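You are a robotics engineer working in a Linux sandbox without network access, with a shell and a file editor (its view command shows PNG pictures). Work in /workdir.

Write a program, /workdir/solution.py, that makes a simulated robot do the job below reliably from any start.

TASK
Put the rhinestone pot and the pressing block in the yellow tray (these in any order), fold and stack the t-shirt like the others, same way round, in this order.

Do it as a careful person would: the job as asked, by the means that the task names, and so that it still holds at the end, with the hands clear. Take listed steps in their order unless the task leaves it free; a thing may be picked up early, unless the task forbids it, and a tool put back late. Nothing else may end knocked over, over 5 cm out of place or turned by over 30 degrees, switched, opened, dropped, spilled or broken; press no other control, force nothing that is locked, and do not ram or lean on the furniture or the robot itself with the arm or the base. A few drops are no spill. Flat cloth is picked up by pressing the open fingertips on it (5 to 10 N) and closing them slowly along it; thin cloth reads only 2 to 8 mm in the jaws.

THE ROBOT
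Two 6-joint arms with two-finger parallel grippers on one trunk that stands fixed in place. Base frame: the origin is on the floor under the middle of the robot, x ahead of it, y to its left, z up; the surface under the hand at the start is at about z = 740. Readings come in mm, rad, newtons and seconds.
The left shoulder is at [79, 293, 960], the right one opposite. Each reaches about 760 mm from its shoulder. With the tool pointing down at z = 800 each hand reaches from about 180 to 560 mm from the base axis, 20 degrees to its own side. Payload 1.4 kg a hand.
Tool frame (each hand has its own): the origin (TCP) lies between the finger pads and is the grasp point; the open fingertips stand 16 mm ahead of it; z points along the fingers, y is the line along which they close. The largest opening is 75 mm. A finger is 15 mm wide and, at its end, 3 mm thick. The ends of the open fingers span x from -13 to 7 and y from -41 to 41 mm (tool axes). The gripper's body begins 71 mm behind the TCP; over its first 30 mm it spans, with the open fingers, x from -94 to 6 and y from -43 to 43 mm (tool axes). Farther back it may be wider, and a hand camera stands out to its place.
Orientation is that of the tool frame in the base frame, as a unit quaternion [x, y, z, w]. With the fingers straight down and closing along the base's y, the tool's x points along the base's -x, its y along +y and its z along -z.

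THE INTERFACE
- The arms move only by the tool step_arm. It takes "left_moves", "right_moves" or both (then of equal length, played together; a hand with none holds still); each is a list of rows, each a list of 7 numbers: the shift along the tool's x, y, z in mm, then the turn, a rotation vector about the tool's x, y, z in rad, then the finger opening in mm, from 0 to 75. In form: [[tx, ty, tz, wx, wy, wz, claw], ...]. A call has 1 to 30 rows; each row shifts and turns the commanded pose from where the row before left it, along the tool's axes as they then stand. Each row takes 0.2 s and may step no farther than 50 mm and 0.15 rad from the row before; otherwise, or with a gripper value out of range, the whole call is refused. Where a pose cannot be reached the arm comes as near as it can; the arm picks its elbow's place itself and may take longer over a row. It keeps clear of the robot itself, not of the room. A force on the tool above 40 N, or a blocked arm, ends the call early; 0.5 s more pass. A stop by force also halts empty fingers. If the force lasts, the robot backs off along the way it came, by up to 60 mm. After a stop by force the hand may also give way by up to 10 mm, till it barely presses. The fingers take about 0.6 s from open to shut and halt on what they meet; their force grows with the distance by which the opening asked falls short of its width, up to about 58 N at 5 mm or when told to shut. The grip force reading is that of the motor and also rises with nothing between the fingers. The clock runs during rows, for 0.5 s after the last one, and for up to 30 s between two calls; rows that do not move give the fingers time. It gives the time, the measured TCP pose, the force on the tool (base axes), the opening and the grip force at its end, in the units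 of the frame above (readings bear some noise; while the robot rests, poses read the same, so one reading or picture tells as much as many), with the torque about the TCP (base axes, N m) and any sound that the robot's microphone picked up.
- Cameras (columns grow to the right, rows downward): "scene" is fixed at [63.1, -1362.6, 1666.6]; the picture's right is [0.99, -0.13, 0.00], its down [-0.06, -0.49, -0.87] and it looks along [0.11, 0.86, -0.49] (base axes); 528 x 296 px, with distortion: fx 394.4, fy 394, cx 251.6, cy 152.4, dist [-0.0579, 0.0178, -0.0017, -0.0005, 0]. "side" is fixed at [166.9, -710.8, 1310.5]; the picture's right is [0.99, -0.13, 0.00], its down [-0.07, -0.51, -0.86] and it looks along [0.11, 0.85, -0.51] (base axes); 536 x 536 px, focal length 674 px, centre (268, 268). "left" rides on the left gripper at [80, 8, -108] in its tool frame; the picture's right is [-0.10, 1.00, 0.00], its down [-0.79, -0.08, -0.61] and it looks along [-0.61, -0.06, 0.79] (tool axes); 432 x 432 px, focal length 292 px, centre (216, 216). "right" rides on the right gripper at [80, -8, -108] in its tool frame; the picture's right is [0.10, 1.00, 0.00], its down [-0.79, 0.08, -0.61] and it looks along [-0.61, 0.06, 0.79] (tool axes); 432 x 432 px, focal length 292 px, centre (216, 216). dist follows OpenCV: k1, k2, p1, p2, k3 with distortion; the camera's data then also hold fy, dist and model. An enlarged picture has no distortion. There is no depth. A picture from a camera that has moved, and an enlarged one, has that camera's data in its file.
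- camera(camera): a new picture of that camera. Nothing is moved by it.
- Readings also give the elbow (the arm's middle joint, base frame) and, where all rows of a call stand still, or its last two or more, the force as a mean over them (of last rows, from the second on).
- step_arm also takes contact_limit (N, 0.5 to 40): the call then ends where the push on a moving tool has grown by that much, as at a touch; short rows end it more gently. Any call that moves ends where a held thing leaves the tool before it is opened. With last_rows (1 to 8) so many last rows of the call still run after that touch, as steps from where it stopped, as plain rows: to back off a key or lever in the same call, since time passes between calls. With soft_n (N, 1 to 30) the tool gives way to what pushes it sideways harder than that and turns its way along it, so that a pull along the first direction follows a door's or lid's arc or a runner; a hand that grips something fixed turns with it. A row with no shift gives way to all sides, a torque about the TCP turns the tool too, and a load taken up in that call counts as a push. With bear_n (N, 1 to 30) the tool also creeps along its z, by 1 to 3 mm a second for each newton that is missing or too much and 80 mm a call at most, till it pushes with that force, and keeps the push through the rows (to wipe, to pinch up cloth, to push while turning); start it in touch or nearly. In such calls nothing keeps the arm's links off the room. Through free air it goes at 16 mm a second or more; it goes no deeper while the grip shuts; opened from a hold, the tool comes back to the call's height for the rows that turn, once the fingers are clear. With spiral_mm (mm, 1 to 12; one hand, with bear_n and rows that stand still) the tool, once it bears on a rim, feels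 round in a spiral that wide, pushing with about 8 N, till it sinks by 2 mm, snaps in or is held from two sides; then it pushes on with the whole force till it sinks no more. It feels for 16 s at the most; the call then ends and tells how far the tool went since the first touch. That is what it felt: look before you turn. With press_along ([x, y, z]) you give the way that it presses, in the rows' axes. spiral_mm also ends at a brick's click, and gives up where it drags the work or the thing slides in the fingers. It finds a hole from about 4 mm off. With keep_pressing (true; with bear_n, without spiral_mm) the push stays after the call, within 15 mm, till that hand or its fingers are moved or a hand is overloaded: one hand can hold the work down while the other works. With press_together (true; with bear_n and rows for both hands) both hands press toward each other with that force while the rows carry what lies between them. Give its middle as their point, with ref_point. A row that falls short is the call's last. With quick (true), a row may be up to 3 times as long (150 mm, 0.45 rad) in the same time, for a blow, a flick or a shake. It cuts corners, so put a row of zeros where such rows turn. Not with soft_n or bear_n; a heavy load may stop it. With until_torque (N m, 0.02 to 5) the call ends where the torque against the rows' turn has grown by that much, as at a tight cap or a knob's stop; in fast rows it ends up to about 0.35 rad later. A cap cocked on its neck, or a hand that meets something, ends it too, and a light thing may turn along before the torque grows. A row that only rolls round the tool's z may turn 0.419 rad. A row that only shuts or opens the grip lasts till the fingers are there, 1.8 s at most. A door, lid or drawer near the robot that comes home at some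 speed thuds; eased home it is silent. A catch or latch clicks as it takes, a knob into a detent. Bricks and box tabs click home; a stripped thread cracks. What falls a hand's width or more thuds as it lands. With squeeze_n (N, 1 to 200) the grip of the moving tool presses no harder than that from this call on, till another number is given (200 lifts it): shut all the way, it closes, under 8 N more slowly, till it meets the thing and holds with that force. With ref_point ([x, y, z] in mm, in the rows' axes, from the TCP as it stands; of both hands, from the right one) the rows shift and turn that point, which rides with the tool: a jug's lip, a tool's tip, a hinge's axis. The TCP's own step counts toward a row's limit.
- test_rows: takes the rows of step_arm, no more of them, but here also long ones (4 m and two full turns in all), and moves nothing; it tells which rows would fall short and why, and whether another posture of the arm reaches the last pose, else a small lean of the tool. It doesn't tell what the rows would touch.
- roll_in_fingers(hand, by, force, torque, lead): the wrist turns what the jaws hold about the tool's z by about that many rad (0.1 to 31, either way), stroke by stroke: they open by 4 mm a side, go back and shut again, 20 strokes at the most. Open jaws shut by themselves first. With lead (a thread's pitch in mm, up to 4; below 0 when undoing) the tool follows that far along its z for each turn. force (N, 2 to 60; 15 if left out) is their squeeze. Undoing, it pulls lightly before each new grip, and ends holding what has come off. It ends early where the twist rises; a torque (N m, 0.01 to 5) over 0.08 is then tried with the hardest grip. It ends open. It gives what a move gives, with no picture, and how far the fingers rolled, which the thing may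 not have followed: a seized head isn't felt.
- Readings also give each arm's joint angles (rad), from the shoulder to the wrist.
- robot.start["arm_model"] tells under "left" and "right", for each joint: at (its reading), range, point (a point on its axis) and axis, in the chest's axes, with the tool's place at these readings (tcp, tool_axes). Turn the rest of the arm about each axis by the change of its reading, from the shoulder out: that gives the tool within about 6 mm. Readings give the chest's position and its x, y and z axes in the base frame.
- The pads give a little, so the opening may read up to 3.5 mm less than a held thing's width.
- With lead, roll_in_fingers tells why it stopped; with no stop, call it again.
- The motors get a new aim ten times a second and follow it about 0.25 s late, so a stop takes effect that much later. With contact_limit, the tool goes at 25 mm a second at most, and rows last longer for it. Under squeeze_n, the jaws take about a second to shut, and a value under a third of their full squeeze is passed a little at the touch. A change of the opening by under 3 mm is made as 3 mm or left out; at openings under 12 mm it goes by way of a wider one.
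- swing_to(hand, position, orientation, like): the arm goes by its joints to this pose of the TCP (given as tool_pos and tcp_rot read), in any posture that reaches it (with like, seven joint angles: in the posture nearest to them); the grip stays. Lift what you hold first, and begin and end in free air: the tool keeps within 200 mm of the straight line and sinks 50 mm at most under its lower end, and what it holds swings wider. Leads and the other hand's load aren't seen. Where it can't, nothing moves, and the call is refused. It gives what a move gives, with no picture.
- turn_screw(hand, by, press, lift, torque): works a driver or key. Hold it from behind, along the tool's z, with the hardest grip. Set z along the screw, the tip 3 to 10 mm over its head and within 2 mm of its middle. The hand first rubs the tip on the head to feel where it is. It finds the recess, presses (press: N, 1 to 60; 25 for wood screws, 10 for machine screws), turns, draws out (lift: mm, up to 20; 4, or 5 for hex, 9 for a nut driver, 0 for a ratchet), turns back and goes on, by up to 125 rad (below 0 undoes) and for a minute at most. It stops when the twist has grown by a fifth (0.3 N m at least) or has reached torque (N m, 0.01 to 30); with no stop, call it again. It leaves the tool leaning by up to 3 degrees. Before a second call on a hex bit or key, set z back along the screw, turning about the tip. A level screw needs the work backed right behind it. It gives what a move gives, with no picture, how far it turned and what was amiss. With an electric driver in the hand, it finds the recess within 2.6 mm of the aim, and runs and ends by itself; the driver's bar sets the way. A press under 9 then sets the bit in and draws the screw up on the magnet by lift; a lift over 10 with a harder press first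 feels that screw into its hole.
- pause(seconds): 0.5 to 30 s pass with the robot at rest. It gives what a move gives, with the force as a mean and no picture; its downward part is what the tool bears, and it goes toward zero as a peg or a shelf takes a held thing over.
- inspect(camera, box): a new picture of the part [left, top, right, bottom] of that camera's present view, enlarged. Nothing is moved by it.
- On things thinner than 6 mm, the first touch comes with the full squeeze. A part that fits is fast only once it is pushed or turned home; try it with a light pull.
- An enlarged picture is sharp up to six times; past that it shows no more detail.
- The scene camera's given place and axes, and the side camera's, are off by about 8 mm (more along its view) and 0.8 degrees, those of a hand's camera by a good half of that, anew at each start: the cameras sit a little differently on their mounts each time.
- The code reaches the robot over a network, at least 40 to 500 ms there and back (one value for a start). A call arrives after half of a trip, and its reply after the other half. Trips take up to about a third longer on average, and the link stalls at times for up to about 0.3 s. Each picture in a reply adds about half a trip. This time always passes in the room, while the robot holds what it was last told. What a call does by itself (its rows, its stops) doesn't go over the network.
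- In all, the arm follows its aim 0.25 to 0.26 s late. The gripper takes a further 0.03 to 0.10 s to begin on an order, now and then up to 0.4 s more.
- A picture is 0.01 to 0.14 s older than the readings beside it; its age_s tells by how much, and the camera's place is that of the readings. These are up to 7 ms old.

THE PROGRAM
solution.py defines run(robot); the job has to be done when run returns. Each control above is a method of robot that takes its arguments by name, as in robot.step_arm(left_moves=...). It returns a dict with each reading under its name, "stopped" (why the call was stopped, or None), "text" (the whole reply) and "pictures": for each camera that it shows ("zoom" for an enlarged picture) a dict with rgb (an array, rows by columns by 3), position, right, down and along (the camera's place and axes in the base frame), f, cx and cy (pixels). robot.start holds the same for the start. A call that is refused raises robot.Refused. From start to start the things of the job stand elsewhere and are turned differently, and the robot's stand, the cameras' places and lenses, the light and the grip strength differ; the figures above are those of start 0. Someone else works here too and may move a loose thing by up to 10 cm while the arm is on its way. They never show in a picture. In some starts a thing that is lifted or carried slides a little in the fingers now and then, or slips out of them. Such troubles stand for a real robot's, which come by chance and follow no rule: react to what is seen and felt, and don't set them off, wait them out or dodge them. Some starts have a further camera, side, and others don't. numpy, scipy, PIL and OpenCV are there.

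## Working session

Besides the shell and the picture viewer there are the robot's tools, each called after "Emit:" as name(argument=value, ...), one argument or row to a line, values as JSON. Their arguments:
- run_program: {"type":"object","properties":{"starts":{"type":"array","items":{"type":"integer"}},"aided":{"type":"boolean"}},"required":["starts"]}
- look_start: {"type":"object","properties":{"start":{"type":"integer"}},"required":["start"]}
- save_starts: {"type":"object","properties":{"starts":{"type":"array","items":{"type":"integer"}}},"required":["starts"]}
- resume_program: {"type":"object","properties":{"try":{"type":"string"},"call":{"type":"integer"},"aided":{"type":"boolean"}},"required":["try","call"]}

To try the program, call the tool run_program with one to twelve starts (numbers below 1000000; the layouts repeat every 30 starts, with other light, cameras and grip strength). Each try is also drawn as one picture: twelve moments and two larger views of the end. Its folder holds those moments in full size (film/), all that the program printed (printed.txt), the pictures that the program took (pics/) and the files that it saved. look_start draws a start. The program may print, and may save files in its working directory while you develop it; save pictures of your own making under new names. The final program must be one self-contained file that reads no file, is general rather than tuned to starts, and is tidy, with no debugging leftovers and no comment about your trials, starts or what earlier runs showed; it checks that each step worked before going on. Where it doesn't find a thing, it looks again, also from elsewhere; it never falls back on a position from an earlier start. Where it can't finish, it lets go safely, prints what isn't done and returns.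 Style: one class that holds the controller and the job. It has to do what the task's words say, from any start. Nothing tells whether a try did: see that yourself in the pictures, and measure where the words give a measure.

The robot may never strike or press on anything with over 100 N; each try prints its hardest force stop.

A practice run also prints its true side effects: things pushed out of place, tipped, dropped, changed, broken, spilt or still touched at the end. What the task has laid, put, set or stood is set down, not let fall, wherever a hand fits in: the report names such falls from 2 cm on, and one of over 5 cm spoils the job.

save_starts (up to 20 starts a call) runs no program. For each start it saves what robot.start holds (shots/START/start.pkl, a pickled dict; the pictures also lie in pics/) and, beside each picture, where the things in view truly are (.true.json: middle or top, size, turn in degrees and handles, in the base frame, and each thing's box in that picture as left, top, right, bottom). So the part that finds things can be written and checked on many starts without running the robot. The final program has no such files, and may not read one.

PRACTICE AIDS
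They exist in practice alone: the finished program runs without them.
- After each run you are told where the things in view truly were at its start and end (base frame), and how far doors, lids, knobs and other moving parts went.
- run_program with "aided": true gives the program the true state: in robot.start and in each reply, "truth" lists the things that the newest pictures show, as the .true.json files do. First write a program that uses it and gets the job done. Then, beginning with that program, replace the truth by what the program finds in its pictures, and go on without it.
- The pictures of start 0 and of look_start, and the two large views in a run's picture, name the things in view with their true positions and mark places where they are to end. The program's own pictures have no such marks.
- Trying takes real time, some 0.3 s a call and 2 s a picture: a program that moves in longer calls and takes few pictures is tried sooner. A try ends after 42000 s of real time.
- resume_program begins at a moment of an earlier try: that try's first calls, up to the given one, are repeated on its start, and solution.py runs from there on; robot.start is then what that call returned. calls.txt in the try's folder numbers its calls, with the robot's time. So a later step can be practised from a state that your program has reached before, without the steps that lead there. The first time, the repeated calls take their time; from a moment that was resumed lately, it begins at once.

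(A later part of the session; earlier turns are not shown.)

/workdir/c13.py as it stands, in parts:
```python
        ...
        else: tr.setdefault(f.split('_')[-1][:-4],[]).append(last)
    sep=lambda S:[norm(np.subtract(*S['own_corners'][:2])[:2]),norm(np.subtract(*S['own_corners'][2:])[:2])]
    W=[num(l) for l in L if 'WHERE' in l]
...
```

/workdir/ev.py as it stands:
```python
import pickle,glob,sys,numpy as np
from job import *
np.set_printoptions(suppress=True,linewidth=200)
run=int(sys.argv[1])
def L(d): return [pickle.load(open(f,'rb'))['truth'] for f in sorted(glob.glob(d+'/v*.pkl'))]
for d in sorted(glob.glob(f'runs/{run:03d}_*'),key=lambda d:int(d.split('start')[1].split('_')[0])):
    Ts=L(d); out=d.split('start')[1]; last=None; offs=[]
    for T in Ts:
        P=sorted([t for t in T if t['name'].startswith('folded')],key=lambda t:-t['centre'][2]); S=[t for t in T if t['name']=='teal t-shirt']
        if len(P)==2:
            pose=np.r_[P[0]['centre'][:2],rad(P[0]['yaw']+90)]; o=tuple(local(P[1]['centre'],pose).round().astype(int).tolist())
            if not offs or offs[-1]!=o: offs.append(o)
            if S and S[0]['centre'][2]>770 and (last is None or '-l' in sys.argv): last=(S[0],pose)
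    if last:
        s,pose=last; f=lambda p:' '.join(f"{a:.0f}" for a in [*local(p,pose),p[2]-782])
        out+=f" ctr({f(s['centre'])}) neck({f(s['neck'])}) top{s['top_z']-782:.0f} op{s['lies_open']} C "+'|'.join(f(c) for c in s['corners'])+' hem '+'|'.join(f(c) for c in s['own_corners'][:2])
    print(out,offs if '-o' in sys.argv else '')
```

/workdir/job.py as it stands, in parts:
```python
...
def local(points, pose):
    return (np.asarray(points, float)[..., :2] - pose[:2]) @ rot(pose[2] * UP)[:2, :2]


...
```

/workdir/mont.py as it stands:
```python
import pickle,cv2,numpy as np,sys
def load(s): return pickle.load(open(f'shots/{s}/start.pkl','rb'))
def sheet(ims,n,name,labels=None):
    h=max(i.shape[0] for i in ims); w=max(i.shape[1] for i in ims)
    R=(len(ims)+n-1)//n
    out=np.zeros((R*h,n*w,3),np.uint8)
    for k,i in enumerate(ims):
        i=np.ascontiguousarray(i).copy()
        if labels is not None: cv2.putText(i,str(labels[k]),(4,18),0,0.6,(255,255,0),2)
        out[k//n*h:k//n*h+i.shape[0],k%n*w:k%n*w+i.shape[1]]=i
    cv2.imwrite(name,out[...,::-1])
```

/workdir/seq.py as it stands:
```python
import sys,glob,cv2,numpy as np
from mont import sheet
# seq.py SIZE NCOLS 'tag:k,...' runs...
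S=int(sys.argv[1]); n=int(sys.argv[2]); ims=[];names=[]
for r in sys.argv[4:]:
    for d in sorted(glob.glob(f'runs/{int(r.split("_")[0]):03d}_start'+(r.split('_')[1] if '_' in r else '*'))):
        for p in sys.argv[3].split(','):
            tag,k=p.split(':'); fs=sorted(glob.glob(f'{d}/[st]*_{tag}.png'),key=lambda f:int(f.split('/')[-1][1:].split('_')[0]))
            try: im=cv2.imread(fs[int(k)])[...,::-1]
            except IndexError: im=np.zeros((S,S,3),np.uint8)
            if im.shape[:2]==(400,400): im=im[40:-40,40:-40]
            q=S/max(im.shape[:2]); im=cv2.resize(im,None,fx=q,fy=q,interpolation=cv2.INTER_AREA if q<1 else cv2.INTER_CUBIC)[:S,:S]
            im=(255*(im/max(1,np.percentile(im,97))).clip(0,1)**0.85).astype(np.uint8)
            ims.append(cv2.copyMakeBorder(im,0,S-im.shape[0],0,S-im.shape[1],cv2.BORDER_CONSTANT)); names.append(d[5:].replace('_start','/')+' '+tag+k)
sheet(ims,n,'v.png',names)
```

```bash
cd /workdir && python seq.py 330 4 'scan:1,scan:2,scan:3,pack:0,pack:1,pack:2,pack:3,pack:4,grip:0,hang:0,lay:1,lay:5' 28_170 && cp v.png v1.png && python - <<'E'
import pickle,cv2,numpy as np
ims=[pickle.load(open(f'/workdir/runs/028_start166/v{n}_left.pkl','rb'))['rgb'][...,::-1] for n in (20,22,24)]
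cv2.imwrite('/workdir/v2.png',np.hstack(ims))
E
```

```text
(no output)
```

View /workdir/v1.png

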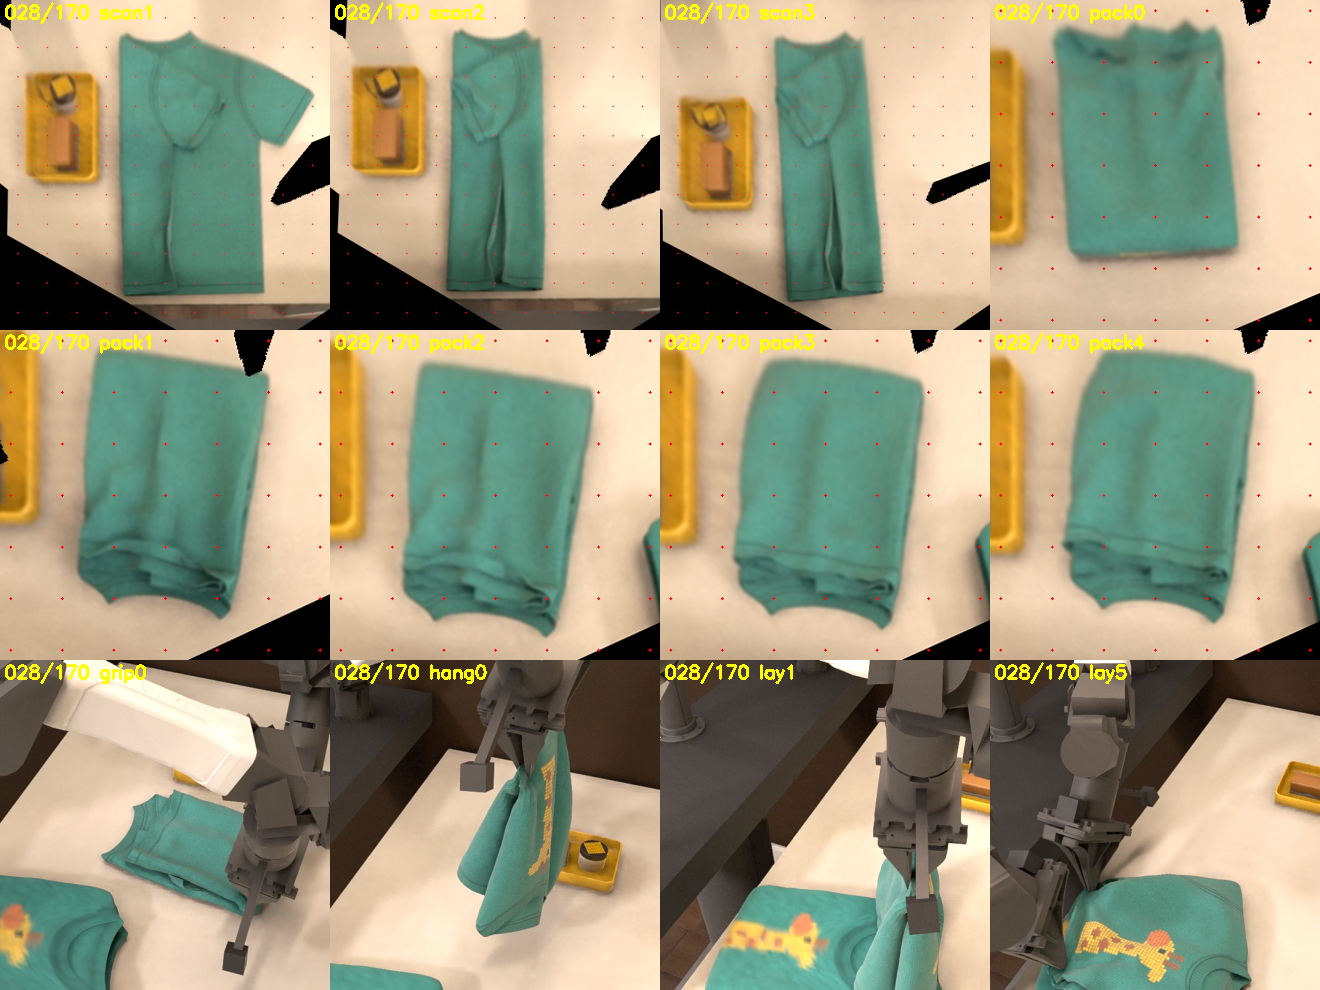

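View /workdir/v2.png

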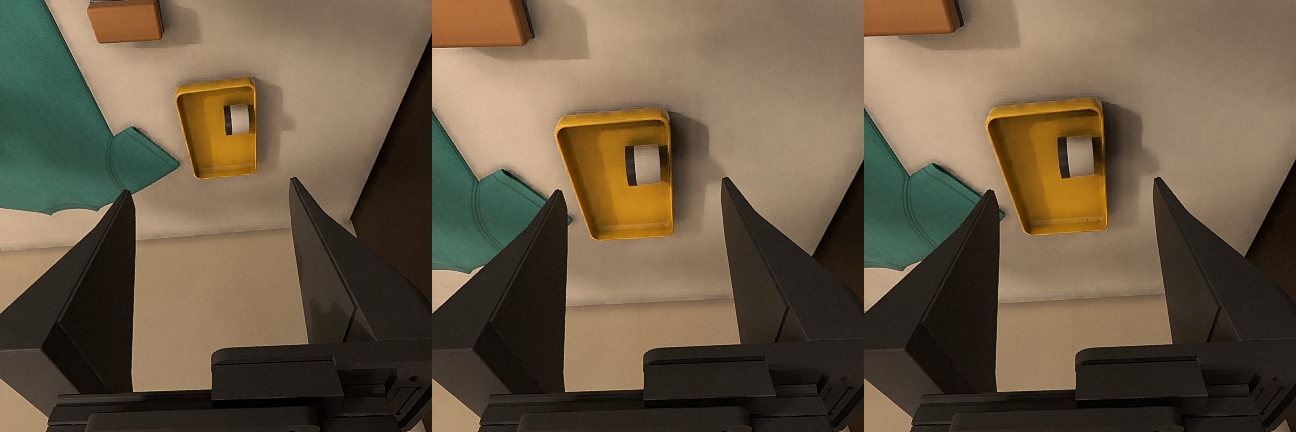

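```bash
cd /workdir && python st.py 28 330 4 'stack:-1' ; python ev.py 28 -l; grep -c THIN runs/028*/log.txt; grep -h -A1 TROUBLE runs/028*/log.txt | cut -c1-200; cat > c15.py <<'E'
import glob,re,sys,numpy as np
num=lambda s:[float(x) for x in re.findall(r'-?\d+\.?\d*(?:e[+-]?\d+)?',s)]
from job import *
R=[]
for run in map(int,sys.argv[1:]):
  for d in sorted(glob.glob(f'runs/{run:03d}_*')):
    L=open(d+'/log.txt').read().split('\n')
    I=[k for k,l in enumerate(L) if 'MARK ready' in l]
    if not I: continue
    K=[k for k,l in enumerate(L) if k>I[0] and l.startswith('   packet')]
    for n,i in enumerate(K):
      P=[l for l in L[i:] if ' pinch ' in l]
      pk=num(L[i]); pose=np.r_[pk[:2],rad(pk[2])]
      out=(d[5:]+f'.{n}').ljust(15); r=[]
      for h in 'lr':
        Q=[num(l.split('pinch '+h)[1]) for l in P if ' pinch '+h in l]
        a=Q[2]; b=Q[3]; c=Q[4]
        u,v=local(a[:2],pose); inset=abs(pk[6] if h=='l' else pk[4])-abs(v)
        out+=f" | {h} u{u+29.5:.0f} in{inset:.0f} z{a[2]:.0f} Fz{a[11]:5.1f} ->z{b[2]:.0f} Fz{b[11]:5.1f} w{b[12]:.1f} {c[12]:.1f}"
        r+=[u+29.5,inset,a[2],b[11],b[12]]
      R.append((r,out+str(pk[:4])))
R.sort(key=lambda r:r[0][4])
for r in R: print(r[1])
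A=np.array([r[0] for r in R]); print(A.mean(0).round(1),np.corrcoef(A.T)[[4,9]].round(2),sep='\n')
E
python c15.py 25 26 27 28
```

```text
161 ctr(-2 1 14) neck(112 -8 1) top34 op0.27 C 100 102 5|-100 79 11|-100 -80 23|102 -97 5 hem 73 43 9|82 -43 8 
162 ctr(-3 7 12) neck(117 -26 -5) top33 op0.28 C -116 75 20|-106 -62 13|108 -105 -7|110 83 5 hem 65 67 9|75 -15 12 
163 ctr(0 0 12) neck(113 -1 0) top31 op0.27 C -105 77 16|-103 -72 13|103 -102 3|103 88 3 hem 88 62 7|82 -32 14 
164 ctr(-8 5 13) neck(117 7 0) top36 op0.3 C 102 104 12|-112 75 16|-108 -76 12|110 -84 -3 hem 72 103 3|58 -38 1 
165 ctr(-7 -7 14) neck(99 -17 1) top34 op0.27 C -110 69 21|-103 -74 16|92 -111 8|95 84 6 hem 68 26 12|93 -72 5 
166 
167 ctr(-13 1 15) neck(103 1 1) top39 op0.27 C 94 90 6|-106 81 24|-105 -75 20|97 -89 8 hem 68 76 15|72 -49 9 
168 ctr(-11 1 11) neck(103 -8 1) top33 op0.3 C -116 78 20|-111 -76 24|81 -113 -5|80 109 4 hem 76 91 4|74 -48 4 
169 ctr(-20 1 12) neck(96 3 1) top31 op0.26 C 80 93 7|-121 72 13|-118 -74 16|98 -78 10 hem 71 30 6|82 -34 4 
170 ctr(18 6 7) neck(119 -51 -26) top32 op0.32 C 105 133 -23|-76 84 10|-100 -77 12|113 -118 -16 hem 76 104 -40|91 -86 1 
175 ctr(-5 2 12) neck(108 6 1) top32 op0.27 C 96 96 4|-112 73 21|-104 -72 13|102 -96 5 hem 85 49 13|88 -30 6 
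178 ctr(-20 1 12) neck(90 -0 4) top32 op0.27 C 77 99 14|-120 79 9|-118 -79 14|85 -92 12 hem 71 32 18|78 -46 9 
runs/028_start161/log.txt:1
runs/028_start162/log.txt:0
runs/028_start163/log.txt:0
runs/028_start164/log.txt:1
runs/028_start165/log.txt:0
runs/028_start166/log.txt:0
runs/028_start167/log.txt:1
runs/028_start168/log.txt:0
runs/028_start169/log.txt:0
runs/028_start170/log.txt:2
runs/028_start175/log.txt:0
runs/028_start178/log.txt:0
   TROUBLE ['stopped in row 13 (left hand): the held thing left the tool; the commanded pose is now the measured one']
[103s c100.3] move_to_tray l p[587 285 798] err[-55  21   3] ypr[ 0 30  0] F[ 0.6  0  -1.4] w0.0 g19.3
--
   TROUBLE ['stops so far: 1, the hardest at 40 N', 'stopped in row 8 (right hand): the force on the tool passed its limit at 40 N (the readings are from after the stop); the commanded pose is now the
[2095s c414.8] shove r p[ 510 -524  748] err[  75 -211    1] ypr[-78   1   0] F[ 1.9 -1.8 -0.3] w75.0 g0.0
--
   TROUBLE ['stopped in row 4 (left hand): the held thing left the tool; the commanded pose is now the measured one']
[86s c68.5] move_to_tray l p[448 151 790] err[-1  3 -4] ypr[ 0 30  0] F[-0.7 -0.3 -0.3] w16.7 g0.0
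--
   TROUBLE ['left hand out of reach, approached as far as the arm can: row 2 (row 2: the arm would meet the other arm; short by 15.0 mm and 0.0 rad)']
[716s c222.8] turn_over r p[335  87 788] err[ -9  -9 -12] ypr[-1 -3 -1] F[ 1.8  2.5 -0.3] w4.4 g16.7
025_start78.0   | l u56 in23 z745 Fz  7.6 ->z745 Fz  7.2 w2.4 2.4 | r u52 in19 z754 Fz  7.9 ->z754 Fz  8.7 w7.6 7.6[555.0, 7.0, 182.0, 225.0]
028_start170.0  | l u42 in26 z746 Fz  7.2 ->z741 Fz  6.7 w2.4 2.0 | r u46 in24 z756 Fz  9.8 ->z755 Fz 11.4 w4.8 4.8[559.0, -24.0, 173.0, 235.0]
028_start170.1  | l u45 in25 z747 Fz 10.4 ->z744 Fz  7.4 w2.4 2.4 | r u48 in23 z755 Fz  9.9 ->z755 Fz 12.3 w5.4 5.1[569.0, -26.0, 173.0, 236.0]
028_start170.2  | l u42 in27 z749 Fz 10.9 ->z747 Fz  7.8 w2.4 2.4 | r u45 in27 z756 Fz 11.0 ->z756 Fz 13.4 w5.1 5.1[588.0, -31.0, 173.0, 239.0]
027_start148.0  | l u44 in25 z749 Fz  6.0 ->z748 Fz  5.6 w2.6 2.6 | r u47 in24 z756 Fz  9.9 ->z756 Fz 11.3 w6.3 4.8[566.0, -23.0, 175.0, 236.0]
026_start78.0   | l u47 in21 z749 Fz  7.0 ->z747 Fz  6.8 w3.2 3.2 | r u47 in26 z754 Fz  8.4 ->z754 Fz  8.9 w6.4 6.0[558.0, -5.0, 174.0, 224.0]
026_start140.0  | l u49 in26 z747 Fz  7.8 ->z746 Fz  6.1 w3.3 3.3 | r u49 in24 z753 Fz  8.2 ->z753 Fz  9.9 w6.9 6.8[557.0, -21.0, 172.0, 222.0]
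025_start111.0  | l u51 in21 z748 Fz  5.9 ->z746 Fz  7.8 w3.6 3.6 | r u54 in23 z752 Fz  7.6 ->z752 Fz  9.2 w8.6 8.6[547.0, -14.0, 176.0, 227.0]
026_start129.0  | l u57 in12 z743 Fz  7.9 ->z742 Fz  8.2 w3.8 3.8 | r u47 in32 z757 Fz 11.8 ->z758 Fz  9.5 w6.5 6.2[556.0, 18.0, 179.0, 230.0]
027_start152.0  | l u47 in20 z749 Fz  7.4 ->z749 Fz  9.7 w4.0 4.0 | r u47 in24 z751 Fz  7.8 ->z751 Fz 10.0 w6.8 6.5[561.0, 22.0, 176.0, 232.0]
028_start164.1  | l u41 in19 z753 Fz 10.3 ->z752 Fz  8.2 w4.3 4.0 | r u49 in27 z752 Fz  9.9 ->z752 Fz 10.0 w6.6 6.5[569.0, 6.0, 174.0, 238.0]
027_start159.0  | l u47 in26 z750 Fz 10.3 ->z748 Fz  7.6 w4.4 4.4 | r u46 in19 z752 Fz  7.8 ->z752 Fz  8.0 w8.6 5.2[547.0, 4.0, 176.0, 225.0]
028_start161.1  | l u42 in22 z750 Fz  7.5 ->z749 Fz  7.6 w4.5 4.2 | r u46 in26 z750 Fz 10.9 ->z749 Fz 11.9 w5.8 5.8[579.0, 9.0, 175.0, 227.0]
028_start165.0  | l u49 in25 z744 Fz  7.5 ->z743 Fz  6.8 w4.5 4.5 | r u48 in25 z757 Fz 10.0 ->z757 Fz 10.7 w4.8 4.8[561.0, 26.0, 177.0, 229.0]
026_start122.0  | l u43 in21 z751 Fz  9.7 ->z749 Fz  9.7 w4.7 4.7 | r u47 in26 z753 Fz  9.3 ->z753 Fz  9.8 w6.2 6.2[548.0, 20.0, 176.0, 235.0]
026_start123.0  | l u45 in23 z753 Fz  6.9 ->z751 Fz  6.9 w4.7 4.7 | r u47 in22 z752 Fz  6.8 ->z750 Fz  7.6 w4.2 3.9[554.0, 38.0, 186.0, 221.0]
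028_start163.0  | l u46 in21 z753 Fz  7.6 ->z752 Fz  9.0 w4.8 4.6 | r u47 in27 z753 Fz 10.8 ->z753 Fz 10.9 w7.3 6.8[544.0, 11.0, 176.0, 228.0]
026_start115.0  | l u47 in25 z746 Fz  7.9 ->z747 Fz  8.5 w4.9 4.9 | r u52 in24 z748 Fz  7.3 ->z748 Fz  8.4 w8.0 8.0[552.0, -27.0, 174.0, 225.0]
028_start161.0  | l u48 in20 z746 Fz 11.0 ->z747 Fz  8.6 w5.0 5.0 | r u47 in25 z750 Fz  9.9 ->z749 Fz  9.9 w7.5 7.2[559.0, 14.0, 175.0, 226.0]
028_start167.1  | l u48 in23 z750 Fz  8.9 ->z749 Fz  9.4 w5.0 5.0 | r u48 in23 z751 Fz  8.1 ->z750 Fz 10.9 w6.1 6.1[569.0, 17.0, 176.0, 223.0]
026_start126.0  | l u48 in25 z745 Fz  7.7 ->z744 Fz  6.2 w5.1 5.1 | r u46 in19 z754 Fz  8.2 ->z753 Fz  8.2 w4.8 4.8[553.0, 16.0, 173.0, 228.0]
027_start160.0  | l u46 in21 z752 Fz  8.1 ->z752 Fz  7.6 w5.2 5.2 | r u49 in26 z753 Fz  8.6 ->z753 Fz  8.4 w5.9 5.8[554.0, 16.0, 174.0, 233.0]
025_start79.0   | l u50 in25 z752 Fz 10.6 ->z751 Fz  9.9 w5.8 5.8 | r u53 in23 z752 Fz  6.7 ->z753 Fz  8.1 w6.0 6.0[549.0, 16.0, 173.0, 224.0]
028_start168.0  | l u47 in26 z750 Fz  9.9 ->z749 Fz 10.9 w5.9 5.9 | r u46 in24 z756 Fz  8.7 ->z755 Fz 10.2 w6.7 6.7[552.0, -18.0, 175.0, 230.0]
028_start169.0  | l u47 in30 z752 Fz  8.4 ->z751 Fz  8.6 w5.9 5.9 | r u48 in25 z751 Fz  8.2 ->z751 Fz  8.8 w6.2 6.2[549.0, 16.0, 174.0, 228.0]
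026_start133.0  | l u49 in23 z752 Fz  7.6 ->z752 Fz  8.0 w6.0 6.0 | r u49 in19 z751 Fz  8.4 ->z752 Fz  7.9 w7.3 7.2[551.0, 25.0, 179.0, 224.0]
025_start103.0  | l u51 in24 z751 Fz  7.4 ->z751 Fz  8.0 w6.1 6.0 | r u51 in25 z753 Fz 10.5 ->z753 Fz  8.3 w6.1 6.1[550.0, 21.0, 177.0, 232.0]
025_start97.0   | l u49 in24 z750 Fz  6.0 ->z750 Fz  8.7 w6.1 6.1 | r u52 in23 z754 Fz  6.5 ->z754 Fz  8.6 w8.5 7.8[551.0, 2.0, 192.0, 230.0]
026_start116.0  | l u49 in28 z752 Fz  6.3 ->z752 Fz  7.7 w6.1 5.8 | r u49 in25 z752 Fz  6.6 ->z753 Fz  7.7 w6.4 6.1[552.0, 28.0, 177.0, 224.0]
028_start175.0  | l u47 in24 z749 Fz 11.1 ->z749 Fz  9.1 w6.2 6.2 | r u50 in18 z748 Fz  9.2 ->z746 Fz  9.3 w6.8 6.6[537.0, -36.0, 172.0, 225.0]
025_start92.0   | l u55 in17 z745 Fz  8.1 ->z745 Fz  7.8 w6.3 6.3 | r u54 in24 z749 Fz  8.2 ->z749 Fz  9.4 w7.5 7.4[536.0, 29.0, 187.0, 220.0]
026_start127.0  | l u49 in30 z751 Fz  6.5 ->z750 Fz  7.3 w6.3 6.3 | r u51 in26 z753 Fz  7.9 ->z752 Fz  8.8 w6.7 6.6[546.0, -19.0, 175.0, 225.0]
027_start157.0  | l u48 in26 z750 Fz  6.4 ->z749 Fz  6.8 w6.3 6.3 | r u48 in25 z754 Fz  7.0 ->z753 Fz  8.6 w7.2 7.2[543.0, -21.0, 174.0, 230.0]
027_start156.0  | l u49 in28 z750 Fz  8.7 ->z749 Fz  9.5 w6.4 6.2 | r u47 in23 z754 Fz  8.3 ->z754 Fz  7.9 w6.2 6.1[561.0, 16.0, 176.0, 225.0]
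028_start162.0  | l u47 in27 z750 Fz  7.8 ->z749 Fz  8.3 w6.4 6.2 | r u46 in23 z753 Fz  8.3 ->z752 Fz  8.8 w5.9 5.4[553.0, -27.0, 173.0, 235.0]
027_start151.0  | l u45 in19 z751 Fz  8.4 ->z750 Fz  6.7 w6.5 6.2 | r u47 in22 z751 Fz  6.6 ->z751 Fz  7.8 w5.9 5.7[553.0, 8.0, 174.0, 233.0]
027_start154.0  | l u49 in22 z749 Fz  9.7 ->z747 Fz  7.7 w6.5 6.1 | r u45 in21 z752 Fz  8.1 ->z750 Fz  9.0 w8.5 5.8[552.0, 18.0, 176.0, 226.0]
028_start164.0  | l u50 in23 z752 Fz  9.6 ->z752 Fz  9.4 w6.5 6.1 | r u46 in24 z753 Fz  9.5 ->z753 Fz  8.9 w6.6 6.5[559.0, 10.0, 174.0, 239.0]
028_start167.0  | l u47 in23 z750 Fz  7.6 ->z749 Fz  8.4 w6.5 6.5 | r u47 in23 z751 Fz 12.4 ->z751 Fz 10.4 w6.5 5.0[555.0, 21.0, 178.0, 223.0]
028_start178.0  | l u50 in25 z747 Fz  9.1 ->z748 Fz 10.2 w6.5 6.5 | r u48 in26 z755 Fz 10.5 ->z756 Fz 12.3 w8.0 7.6[546.0, -19.0, 175.0, 225.0]
026_start119.0  | l u46 in23 z750 Fz  7.6 ->z748 Fz  7.5 w6.6 6.6 | r u48 in23 z753 Fz  7.3 ->z752 Fz  7.9 w7.7 7.7[541.0, -8.0, 179.0, 223.0]
027_start149.0  | l u45 in25 z753 Fz  7.4 ->z752 Fz  9.2 w6.7 6.4 | r u47 in24 z753 Fz  8.5 ->z752 Fz  8.5 w7.2 6.7[544.0, -24.0, 174.0, 227.0]
026_start118.0  | l u51 in22 z747 Fz  5.6 ->z746 Fz  6.4 w6.8 6.8 | r u48 in27 z754 Fz 10.2 ->z754 Fz 10.0 w6.5 6.5[549.0, -19.0, 176.0, 223.0]
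025_start104.0  | l u52 in25 z748 Fz  8.2 ->z748 Fz  7.5 w7.1 6.9 | r u52 in22 z753 Fz  8.6 ->z753 Fz  9.2 w8.2 7.8[556.0, 22.0, 177.0, 225.0]
027_start153.0  | l u46 in24 z750 Fz  6.6 ->z748 Fz  6.4 w7.1 7.1 | r u50 in22 z752 Fz  9.3 ->z752 Fz 10.1 w6.3 6.2[548.0, 25.0, 178.0, 216.0]
027_start150.0  | l u48 in24 z745 Fz  6.5 ->z744 Fz  6.4 w7.3 7.3 | r u48 in21 z754 Fz  9.1 ->z754 Fz  9.0 w5.9 5.3[555.0, -10.0, 175.0, 240.0]
025_start112.0  | l u53 in22 z746 Fz  5.2 ->z745 Fz  7.1 w8.2 8.0 | r u51 in21 z751 Fz  8.8 ->z751 Fz 10.1 w8.2 7.8[547.0, 30.0, 171.0, 228.0]
025_start101.0  | l u52 in24 z751 Fz  7.7 ->z751 Fz  9.4 w8.6 7.8 | r u51 in28 z753 Fz 11.1 ->z752 Fz  8.5 w7.8 7.3[560.0, 33.0, 182.0, 226.0]
025_start110.0  | l u51 in26 z748 Fz  7.5 ->z747 Fz  8.0 w8.6 7.8 | r u53 in27 z752 Fz  8.1 ->z751 Fz  8.7 w8.2 7.8[542.0, -31.0, 175.0, 226.0]
025_start96.0   | l u54 in22 z748 Fz  6.4 ->z748 Fz  7.4 w8.6 8.1 | r u51 in23 z751 Fz 10.1 ->z751 Fz  8.6 w8.0 5.3[562.0, 22.0, 179.0, 222.0]
025_start70.0   | l u52 in25 z750 Fz  6.6 ->z749 Fz  7.6 w8.9 8.6 | r u49 in23 z752 Fz  9.0 ->z752 Fz  9.6 w7.3 6.9[554.0, 23.0, 177.0, 233.0]
027_start145.0  | l u46 in22 z752 Fz  8.0 ->z751 Fz  8.5 w8.9 5.7 | r u51 in21 z746 Fz  7.1 ->z747 Fz  8.3 w8.1 8.1[549.0, -23.0, 177.0, 218.0]
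[ 48.1  23.6 749.2   8.    5.6  48.7  23.7 752.6   9.4   6.8]
[[ 0.34  0.09  0.22  0.18  1.    0.33 -0.13 -0.41 -0.42  0.41]
 [ 0.45 -0.13 -0.03  0.23  0.41  0.49 -0.14 -0.37 -0.23  1.  ]]
```

View /workdir/v.png

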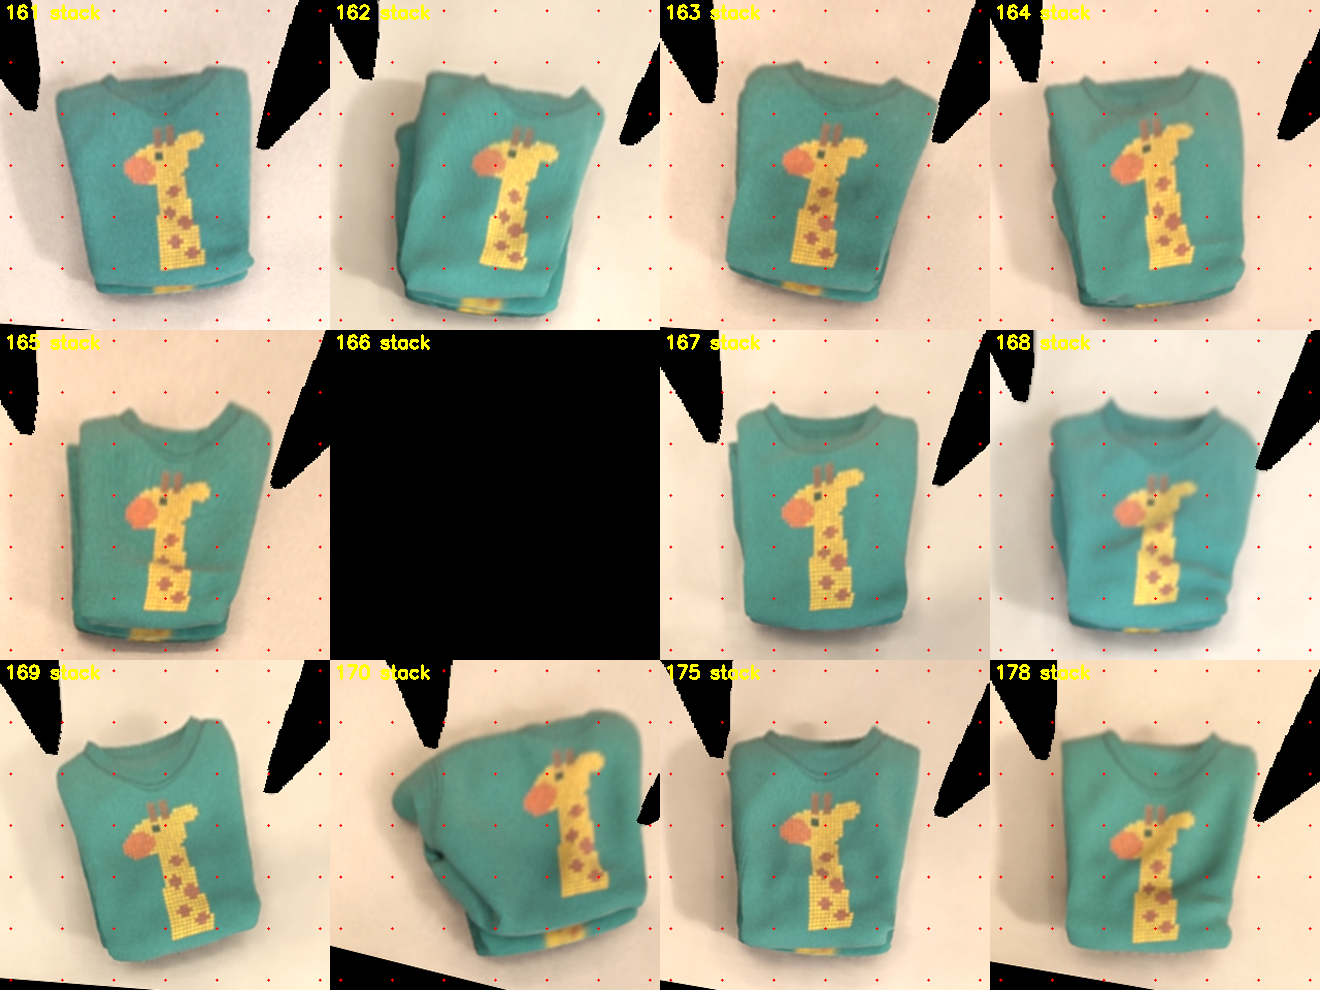

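```bash
cd /workdir && cat c10.py; python c10.py 28; python c10.py 27
```

```text
import glob,pickle,sys,re,numpy as np
from job import *
np.set_printoptions(suppress=True,precision=0)
J=Job.__new__(Job)
def view(d,tag,k):
    f=sorted(glob.glob(d+f'/t*_{tag}.png'),key=lambda f:int(f.split('/t')[1].split('_')[0]))[k]; i=int(f.split('/t')[1].split('_')[0])
    v=pickle.load(open(glob.glob(f'{d}/v{i-1:02d}_*')[0],'rb')); J.hidden={v['hand']:v['hidden']}; v['rgb']=cv2.GaussianBlur(v['rgb'].astype(np.float32),(0,0),0.8); return v
def ext(v,pose,zf,zn):
    p=local(J.rim([v],zf,zf),pose); p=p[(np.abs(p)<[170,80]).all(1)]; q=local(J.rim([v],zn,zn),pose); q=q[(np.abs(q)<[170,80]).all(1)]
    return np.percentile(q[q[:,0]<0,0],10),np.percentile(p[p[:,0]>0,0],97)
for run in sys.argv[1:]:
  A=[]
  for d in sorted(glob.glob(f'runs/{int(run):03d}_*'),key=lambda d:int(d.split('start')[1])):
    try: R=pickle.load(open(d+'/ready.pkl','rb')); pose=R['pile']; a=ext(view(d,'pile',-1),pose,782,778); b=view(d,'stack',0); e=ext(b,pose,783,795)
    except Exception as e: print(d,e); continue
    s=[t for t in b['truth'] if t['name']=='teal t-shirt'][0]; c=np.array(s['corners']); o=np.argsort(np.linalg.norm(c-s['neck'],axis=1))
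    L=open(d+'/log.txt').read(); pk=re.findall(r'packet \[.*?\] \S+ (\d+)',L)[-1]
    r=[np.diff(a)[0],*e,np.diff(e)[0],norm(c[o[2:]].mean(0)[:2]-s['neck'][:2]),norm((c[o[0]]-c[o[1]])[:2]),norm((c[o[2]]-c[o[3]])[:2]),int(pk)]; A.append(r)
    print(d[5:],'pile len %.0f | near %.0f far %.0f len %.0f | true fold-neck %.0f shoulders %.0f fold w %.0f | packet %d'%tuple(r))
  print(np.mean(A,0),np.std(A,0))
028_start161 pile len 211 | near -115 far 118 len 233 | true fold-neck 212 shoulders 199 fold w 159 | packet 227
028_start162 pile len 213 | near -124 far 121 len 245 | true fold-neck 231 shoulders 188 fold w 137 | packet 235
028_start163 pile len 212 | near -122 far 117 len 239 | true fold-neck 217 shoulders 191 fold w 148 | packet 228
028_start164 pile len 211 | near -121 far 124 len 245 | true fold-neck 226 shoulders 188 fold w 151 | packet 238
028_start165 pile len 211 | near -120 far 124 len 244 | true fold-neck 207 shoulders 195 fold w 142 | packet 229
runs/028_start166 [Errno 2] No such file or directory: 'runs/028_start166/ready.pkl'
028_start167 pile len 211 | near -122 far 116 len 238 | true fold-neck 209 shoulders 180 fold w 156 | packet 223
028_start168 pile len 211 | near -126 far 116 len 242 | true fold-neck 216 shoulders 224 fold w 154 | packet 230
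028_start169 pile len 211 | near -129 far 110 len 239 | true fold-neck 215 shoulders 171 fold w 146 | packet 228
028_start170 pile len 212 | near -114 far 119 len 233 | true fold-neck 216 shoulders 264 fold w 160 | packet 239
028_start175 pile len 212 | near -117 far 119 len 235 | true fold-neck 215 shoulders 192 fold w 145 | packet 225
028_start178 pile len 210 | near -128 far 99 len 228 | true fold-neck 208 shoulders 192 fold w 158 | packet 225
[ 211. -122.  117.  238.  216.  198.  150.  230.] [ 1.  5.  7.  5.  7. 24.  7.  5.]
027_start145 pile len 211 | near -129 far 100 len 229 | true fold-neck 208 shoulders 181 fold w 146 | packet 218
027_start148 pile len 211 | near -130 far 112 len 242 | true fold-neck 210 shoulders 179 fold w 148 | packet 236
027_start149 pile len 212 | near -126 far 112 len 238 | true fold-neck 216 shoulders 170 fold w 156 | packet 227
027_start150 pile len 209 | near -122 far 122 len 244 | true fold-neck 218 shoulders 182 fold w 155 | packet 240
027_start151 pile len 213 | near -122 far 126 len 249 | true fold-neck 215 shoulders 210 fold w 162 | packet 233
027_start152 pile len 213 | near -117 far 121 len 238 | true fold-neck 213 shoulders 209 fold w 154 | packet 232
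027_start153 pile len 212 | near -130 far 105 len 235 | true fold-neck 207 shoulders 178 fold w 152 | packet 216
027_start154 pile len 210 | near -125 far 110 len 235 | true fold-neck 212 shoulders 181 fold w 143 | packet 226
027_start156 pile len 213 | near -122 far 119 len 241 | true fold-neck 206 shoulders 199 fold w 164 | packet 225
027_start157 pile len 213 | near -130 far 107 len 237 | true fold-neck 217 shoulders 188 fold w 149 | packet 230
027_start159 pile len 209 | near -119 far 122 len 241 | true fold-neck 210 shoulders 188 fold w 145 | packet 225
027_start160 pile len 211 | near -124 far 122 len 246 | true fold-neck 214 shoulders 189 fold w 156 | packet 233
[ 211. -125.  115.  240.  212.  188.  153.  228.] [ 1.  4.  8.  5.  4. 12.  6.  7.]
```

```bash
cd /workdir && cat > c16.py <<'E'
import glob,re,sys,pickle,numpy as np
from job import *
np.set_printoptions(suppress=True,linewidth=220)
num=lambda s:[float(x) for x in re.findall(r'-?\d+\.?\d*(?:e[+-]?\d+)?',s)]
R=[]
names='run start x0 cy Lh Ls Rh Rs stripWs neckV packWfar wl wr skew | FL FR farW neck neckrel nearW hemL hemR len'.replace('| ','').split()
for run in sys.argv[1:]:
  for d in sorted(glob.glob(f'runs/{int(run):03d}_*')):
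    L=open(d+'/log.txt').read().split('\n')
    if any('TEST' in l or 'REFOLD' in l or 'MISSED' in l for l in L) or not any('beyond' in l for l in L) or d.endswith('170'): continue
    fs=sorted(glob.glob(d+'/[vt]*'),key=lambda f:int(f.split('/')[-1][1:].split('_')[0]))
    tr={}; last=None; PP=None
    for f in fs:
        if f.endswith('.pkl'):
            T=pickle.load(open(f,'rb'))['truth']; S=[t for t in T if t['name']=='teal t-shirt']
            P=sorted([t for t in T if t['name'].startswith('folded')],key=lambda t:-t['centre'][2])
            if S: last=S[0]
            if P: PP=np.r_[P[0]['centre'][:2],rad(P[0]['yaw']+90)]
        else: tr.setdefault(f.split('_')[-1][:-4],[]).append(last)
    sh=num([l for l in L if l.startswith('   shirt')][0])
    left=num([l for l in L if l.startswith('   left [')][0])[:2]; right=num([l for l in L if l.startswith('   right [')][0])[:2]
    st=num([l for l in L if l.startswith('   strip')][-1]); sp=np.array(st[:3])
    pk=num([l for l in L if l.startswith('   packet')][-1])
    b=num([l for l in L if l.startswith('   bites')][-1])
    w=[num([l for l in L if ' carry '+h in l][-1].split(' w')[-1])[0] for h in 'lr']
    C=local(np.array(last['corners']),PP); far=C[C[:,0]>0]; near=C[C[:,0]<0]; nk=local(last['neck'],PP); hem=local(np.array(last['own_corners'][:2]),PP)
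    R.append([int(run),int(d.split('start')[1]),*sh[:2],*left,*right,st[5]-st[7],local(tr['scan'][-1]['neck'],sp)[1],pk[5]-pk[7],w[0]*10,w[1]*10,b[-1]*10,far[:,1].max(),far[:,1].min(),np.ptp(far[:,1]),nk[1],nk[1]-far[:,1].mean(),np.ptp(near[:,1]),hem[0,1],hem[1,1],far[:,0].mean()-near[:,0].mean()])
R=np.array(R); R=R[np.argsort(R[:,16])]
print(' '.join('%7s'%n[:7] for n in names))
for r in R: print(' '.join('%7.0f'%x for x in r))
for r in (R.mean(0),R.std(0)): print(' '.join('%7.0f'%x for x in r))
for k in (14,15,16,17,18): print(' '.join('%7.2f'%x for x in np.corrcoef(R.T)[k]),names[k])
np.save('c16.npy',R)
E
python c16.py 25 26 27 28
```

```text
Traceback (most recent call last):
  File "/workdir/c16.py", line 21, in <module>
    left=num([l for l in L if l.startswith('   left [')][0])[:2]; right=num([l for l in L if l.startswith('   right [')][0])[:2]
                                                                            ~~~~~~~~~~~~~~~~~~~~~~~~~~~~~~~~~~~~~~~~~~~~^^^
IndexError: list index out of range
```

```bash
cd /workdir && sed -i "s/right=num(\[l for l in L if l.startswith('   right \[')\]\[0\])\[:2\]/right=num(([l for l in L if l.startswith('   right [')]+['80 85'])[0])[:2]/" c16.py && python c16.py 25 26 27 28
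```

```text
    run   start      x0      cy      Lh      Ls      Rh      Rs stripWs   neckV packWfa      wl      wr    skew      FL      FR    farW    neck neckrel   nearW    hemL    hemR     len
     27     145     304    -169      65      64      67     103     161      14     165      54      76      64      86     -67     153     -13     -22     146      53     -23     211
     25     110     202    -173      70      65      80      85     152      10     167      74      74      47      75     -94     169     -12      -3     149      35     -44     211
     27     149     312    -172      49      84      62      80     164       4     167      61      67      35      92     -77     169       4      -4     157      63     -10     210
     28     169     202     -70      67      74      81      88     164      -8     162      56      62      35      93     -78     171       3      -4     146      30     -34     209
     27     153     208     -13      67      72      77      91     168     -24     170      69      60      47     102     -69     172      20       3     151      44     -16     194
     25      96     311     -67      71      77      80      85     171      -2     164      54      51      27      99     -79     178       9      -1     162      53     -64     201
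     26     119     312    -170      68      75      80      85     161       3     171      64      75      57     106     -72     178       9      -8     155      66     -38     194
     28     167     308     -69      70      84      74      95     166     -11     174      47      58      36      90     -89     179       1       0     156      76     -49     201
     25     111     204    -170      85      64      80      85     152       4     160      28      80      53      99     -80     179     -10     -20     157     103     -34     204
     25     101     307     -69      71      89      80      85     173      -8     175      51      70      28      81     -99     180       1      10     150      27     -72     200
     25     112     203     -72      82      64      80      85     151      15     161      50      52      28      96     -85     180      -3      -8     151      56     -34     205
     26     116     263     -24      81      73      80      85     160      -6     174      58      55      46      94     -87     181      13      10     156      41     -55     202
     27     154     207     -21      72      66      91      64     161       7     167      54      54      19      82     -98     181      -8       0     144      32     -63     204
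     26      78     322    -164      67      71      80      85     157     -13     163      24      52      43      86     -95     181     -15     -10     150      58     -52     203
     25      79     203     -69      76      80      80      85     162     -11     163      56      56      50      95     -86     181       5       1     152      48     -29     202
     27     150     209    -169      82      66      80      79     161       1     160      66      50      30      93     -89     182      -8      -9     156      29     -56     211
     25      97     309    -171      68      88      80      85     164      -0     167      60      75      50      99     -83     182       8      -0     158      70     -62     206
     26     133     258     -72      74      81      80      85     170      -2     173      58      68      44     101     -81     183      10      -0     157      58     -45     204
     27     159     270    -117      64      64      73      72     164      -3     164      39      52      24      77    -109     186     -31     -15     146      42     -19     202
     26     127     311    -171      63      75      80      85     167      11     175      60      64      48      98     -89     187     -18     -23     155      70     -58     201
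     28     164     273    -117      67      86      68      77     172     -11     176      34      63      70     104     -84     188       7      -3     151     103     -38     216
     28     162     325    -174      65      48      81      91     152      30     158      52      53      23      83    -105     188     -26     -15     138      67     -15     220
     27     157     309    -172      62      65      71     101     152      16     161      60      69      32      83    -106     189     -27     -15     150      30     -44     208
     27     160     221    -121      70      71      84      85     160       4     162      49      56      41      95     -96     190      -5      -5     154      30     -28     205
     28     163     258     -72      65      76      71      97     162       9     167      44      66      36      88    -102     190      -1       6     149      62     -32     207
     28     178     264    -171      69      80      77      87     175       4     177      61      72      20      99     -92     191      -0      -4     158      32     -46     200
     26     129     269    -115      78      63      80      85     156      -2     173      38      62     -11      99     -94     193       3       1     148      54     -59     202
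     28     175     305    -172      59      77      80      99     167      11     170      51      64      45      96     -96     193       6       6     145      49     -30     207
     28     165     315    -121      67      68      76      92     155      18     157      42      45      23      84    -111     195     -17      -3     143      26     -72     200
     25     104     274    -119      70      80      80      85     164      -5     171      67      76      34     103     -94     198      15      10     157      59     -57     204
     25     103     257     -69      80      75      80      85     171       2     177      58      60      39     112     -87     198      14       1     156      69     -50     202
     27     156     312     -68      60      85      67      70     177       1     173      59      59      24      96    -103     199      -4      -0     165      30     -54     197
     28     161     307     -69      67      83      81      97     176       3     183      40      55      52     102     -97     199      -8     -10     159      43     -43     201
     26     118     264    -172      76      74      80      85     175      15     176      65      61      35      94    -106     200      -6      -0     157      68     -56     199
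     26     126     311     -68      74      84      80      85     179       1     169      48      45      30     102     -99     200       1      -0     169      63     -49     198
     25      70     219    -120      79      70      80      85     162       6     175      56      46      28      95    -106     200      -5       1     155      51     -59     208
     26     115     303    -174      66      62      80      85     159      19     179      46      72      60     106     -97     203     -42     -47     159      56     -35     192
     27     152     300    -121      68      93      76     104     181      -3     187      37      62      33     100    -108     207      -0       4     155      62     -60     200
     27     151     256     -73      65      84      75     100     181       6     181      62      57      38      99    -111     210      -1       5     164      59     -47     202
     28     168     320    -165      53      81      72      91     166     -13     172      59      63      29     109    -113     221      -8      -6     154      91     -48     194
     27     135     272    -116      69      75      78      87     165       2     170      53      61      37      95     -93     188      -3      -4     154      54     -44     203
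      1      29      42      51       8       9       5       8       8      10       7      11       9      14       9      12      13      13      11       6      19      15       6
  -0.11   -0.09    0.07    0.07    0.09    0.39    0.04    0.07    0.42   -0.27    0.49    0.06    0.14    0.24    1.00    0.25    0.44    0.45    0.00    0.58    0.48   -0.05   -0.43 FL
  -0.24   -0.19   -0.22    0.08    0.18    0.01   -0.03   -0.08   -0.14   -0.28   -0.17    0.17    0.37    0.46    0.25    1.00   -0.76    0.47   -0.09    0.05    0.15    0.32    0.10 FR
   0.15    0.12    0.25   -0.02   -0.10    0.25    0.05    0.12    0.41    0.07    0.49   -0.12   -0.25   -0.26    0.44   -0.76    1.00   -0.13    0.09    0.34    0.18   -0.33   -0.38 farW
  -0.18   -0.14   -0.20    0.48    0.22    0.57    0.05   -0.01    0.38   -0.57    0.23    0.28    0.07    0.03    0.45    0.47   -0.13    1.00    0.78    0.28    0.12   -0.13   -0.09 neck
  -0.04   -0.02   -0.15    0.52    0.13    0.53    0.06    0.01    0.37   -0.44    0.17    0.23   -0.19   -0.32    0.00   -0.09    0.09    0.78    1.00    0.08   -0.14   -0.32    0.01 neckrel
```

```bash
cd /workdir && for d in 028_start169 026_start127; do grep -B6 -A9 'TROUBLE.*force' runs/$d/log.txt | cut -c1-420; done; grep -n -i 'force\|stop' runs/028_start169/calls.txt | cut -c1-200 | head; sed -n 178,190p runs/028_start169/calls.txt | cut -c1-300
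```

```text
   TRUTH [452.0, 18.0, 753.0] neck [343.0, 33.0, 742.0] top 781.0 open 0.24
   packet [550.  16.] 174.0 229 [[81.0, 81.0], [-79.0, -82.0]]
   shove [ 490. -457.] 13.0 [ 410. -212.] 9.0 10
[2086s c406.4] shove r p[ 533 -590  871] err[ 3 -5  2] ypr[-78  16  -9] F[-2.9  0.6 -0.2] w75.0 g0.1
[2088s c409.2] shove r p[ 529 -582  746] err[-1  4 -1] ypr[-75   4 -15] F[-2.1  2.2 -0.2] w75.0 g0.1
[2090s c410.9] shove r p[ 526 -560  745] err[ 3 -6 -2] ypr[-77   3 -10] F[-0.6 -0.2  0.2] w75.0 g0.1
   TROUBLE ['stops so far: 1, the hardest at 40 N', 'stopped in row 8 (right hand): the force on the tool passed its limit at 40 N (the readings are from after the stop); the commanded pose is now the measured one']
[2095s c414.8] shove r p[ 510 -524  748] err[  75 -211    1] ypr[-78   1   0] F[ 1.9 -1.8 -0.3] w75.0 g0.0
[2097s c417.0] shove r p[ 516 -553  753] err[-1  3 -0] ypr[-78   2  -7] F[-0.4  0.1  0.5] w75.0 g0.1
[2098s c418.9] shove r p[ 522 -564  883] err[ 3 -2  3] ypr[-74   7 -18] F[ 1.4 -1.7  0.9] w75.0 g0.1
[2101s c422.5] peek r p[ 361 -411 1015] err[-1 -2 -3] ypr[-9  8 -1] F[ 1.4 -0.7  0.9] w75.0 g0.1
   match pile [ 475. -420.] 20.0 0.69
   TRUTH [452.0, 18.0, 753.0] neck [343.0, 33.0, 742.0] top 781.0 open 0.24
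   TRUTH pile [([474.0, -428.0], 14.0), ([487.0, -426.0], 12.0)]
   shove [ 474. -421.] 17.0 [ 410. -212.] 9.0 3
[2104s c426.2] shove r p[ 512 -549  869] err[-3  0 -1] ypr[-73   9  -4] F[-0.8  0.3  0.1] w75.0 g0.0
   TRUTH [441.0, -8.0, 753.0] neck [331.0, -11.0, 742.0] top 785.0 open 0.25
   packet [546. -16.] 175.0 226 [[86.0, 90.0], [-91.0, -86.0]]
   shove [ 481. -586.] 21.0 [ 410. -247.] 9.0 -9
[1693s c367.4] shove r p[ 518 -712  876] err[-2  2  6] ypr[-68  25 -23] F[-2.1  1.3 -0.3] w74.8 g0.1
[1695s c370.3] shove r p[ 525 -715  760] err[ 6 -0 13] ypr[-64  16 -29] F[-0.1  0.3  0.8] w74.8 g0.0
[1697s c372.3] shove r p[ 514 -688  754] err[ 6 -3  7] ypr[-66  12 -23] F[-1.3  0.6 -0.5] w74.8 g0.1
   TROUBLE ['stops so far: 1, the hardest at 40 N', 'stopped in row 18 (right hand): the force on the tool passed its limit at 40 N (the readings are from after the stop); the commanded pose is now the measured one']
[1705s c378.1] shove r p[ 474 -580  747] err[  57 -230    0] ypr[-74   1   0] F[-0.6 -0.7  0.2] w74.8 g0.0
[1707s c379.9] shove r p[ 481 -609  757] err[0 3 3] ypr[-73   2  -7] F[-0.9  0.3 -0.3] w74.8 g0.0
[1708s c381.7] shove r p[ 482 -617  868] err[ -1  -0 -12] ypr[-72   5 -15] F[0.5 0.7 0.1] w74.8 g0.0
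[1711s c384.7] peek r p[ 334 -455 1018] err[-1 -1 -1] ypr[-13   8  -1] F[ 0.8 -0.6  0.8] w74.8 g0.0
   match pile [ 445. -480.] 20.0 0.68
   TRUTH [441.0, -8.0, 753.0] neck [331.0, -11.0, 742.0] top 785.0 open 0.25
   TRUTH pile [([440.0, -473.0], 20.0), ([453.0, -476.0], 18.0)]
   shove [ 443. -478.] 21.0 [ 410. -247.] 9.0 -18
[1714s c388.1] shove r p[ 471 -609  869] err[-4  2 -0] ypr[-67   9  -6] F[-2   1.6 -0.5] w74.8 g0.1
178 406.4 s step_arm
179 409.2 s step_arm
180 410.9 s step_arm
181 413.7 s step_arm
182 414.8 s swing_to
183 415.2 s inspect
184 417.0 s step_arm
185 418.9 s step_arm
186 422.5 s step_arm
187 422.9 s camera
188 426.2 s step_arm
189 428.9 s step_arm
190 430.7 s step_arm
```

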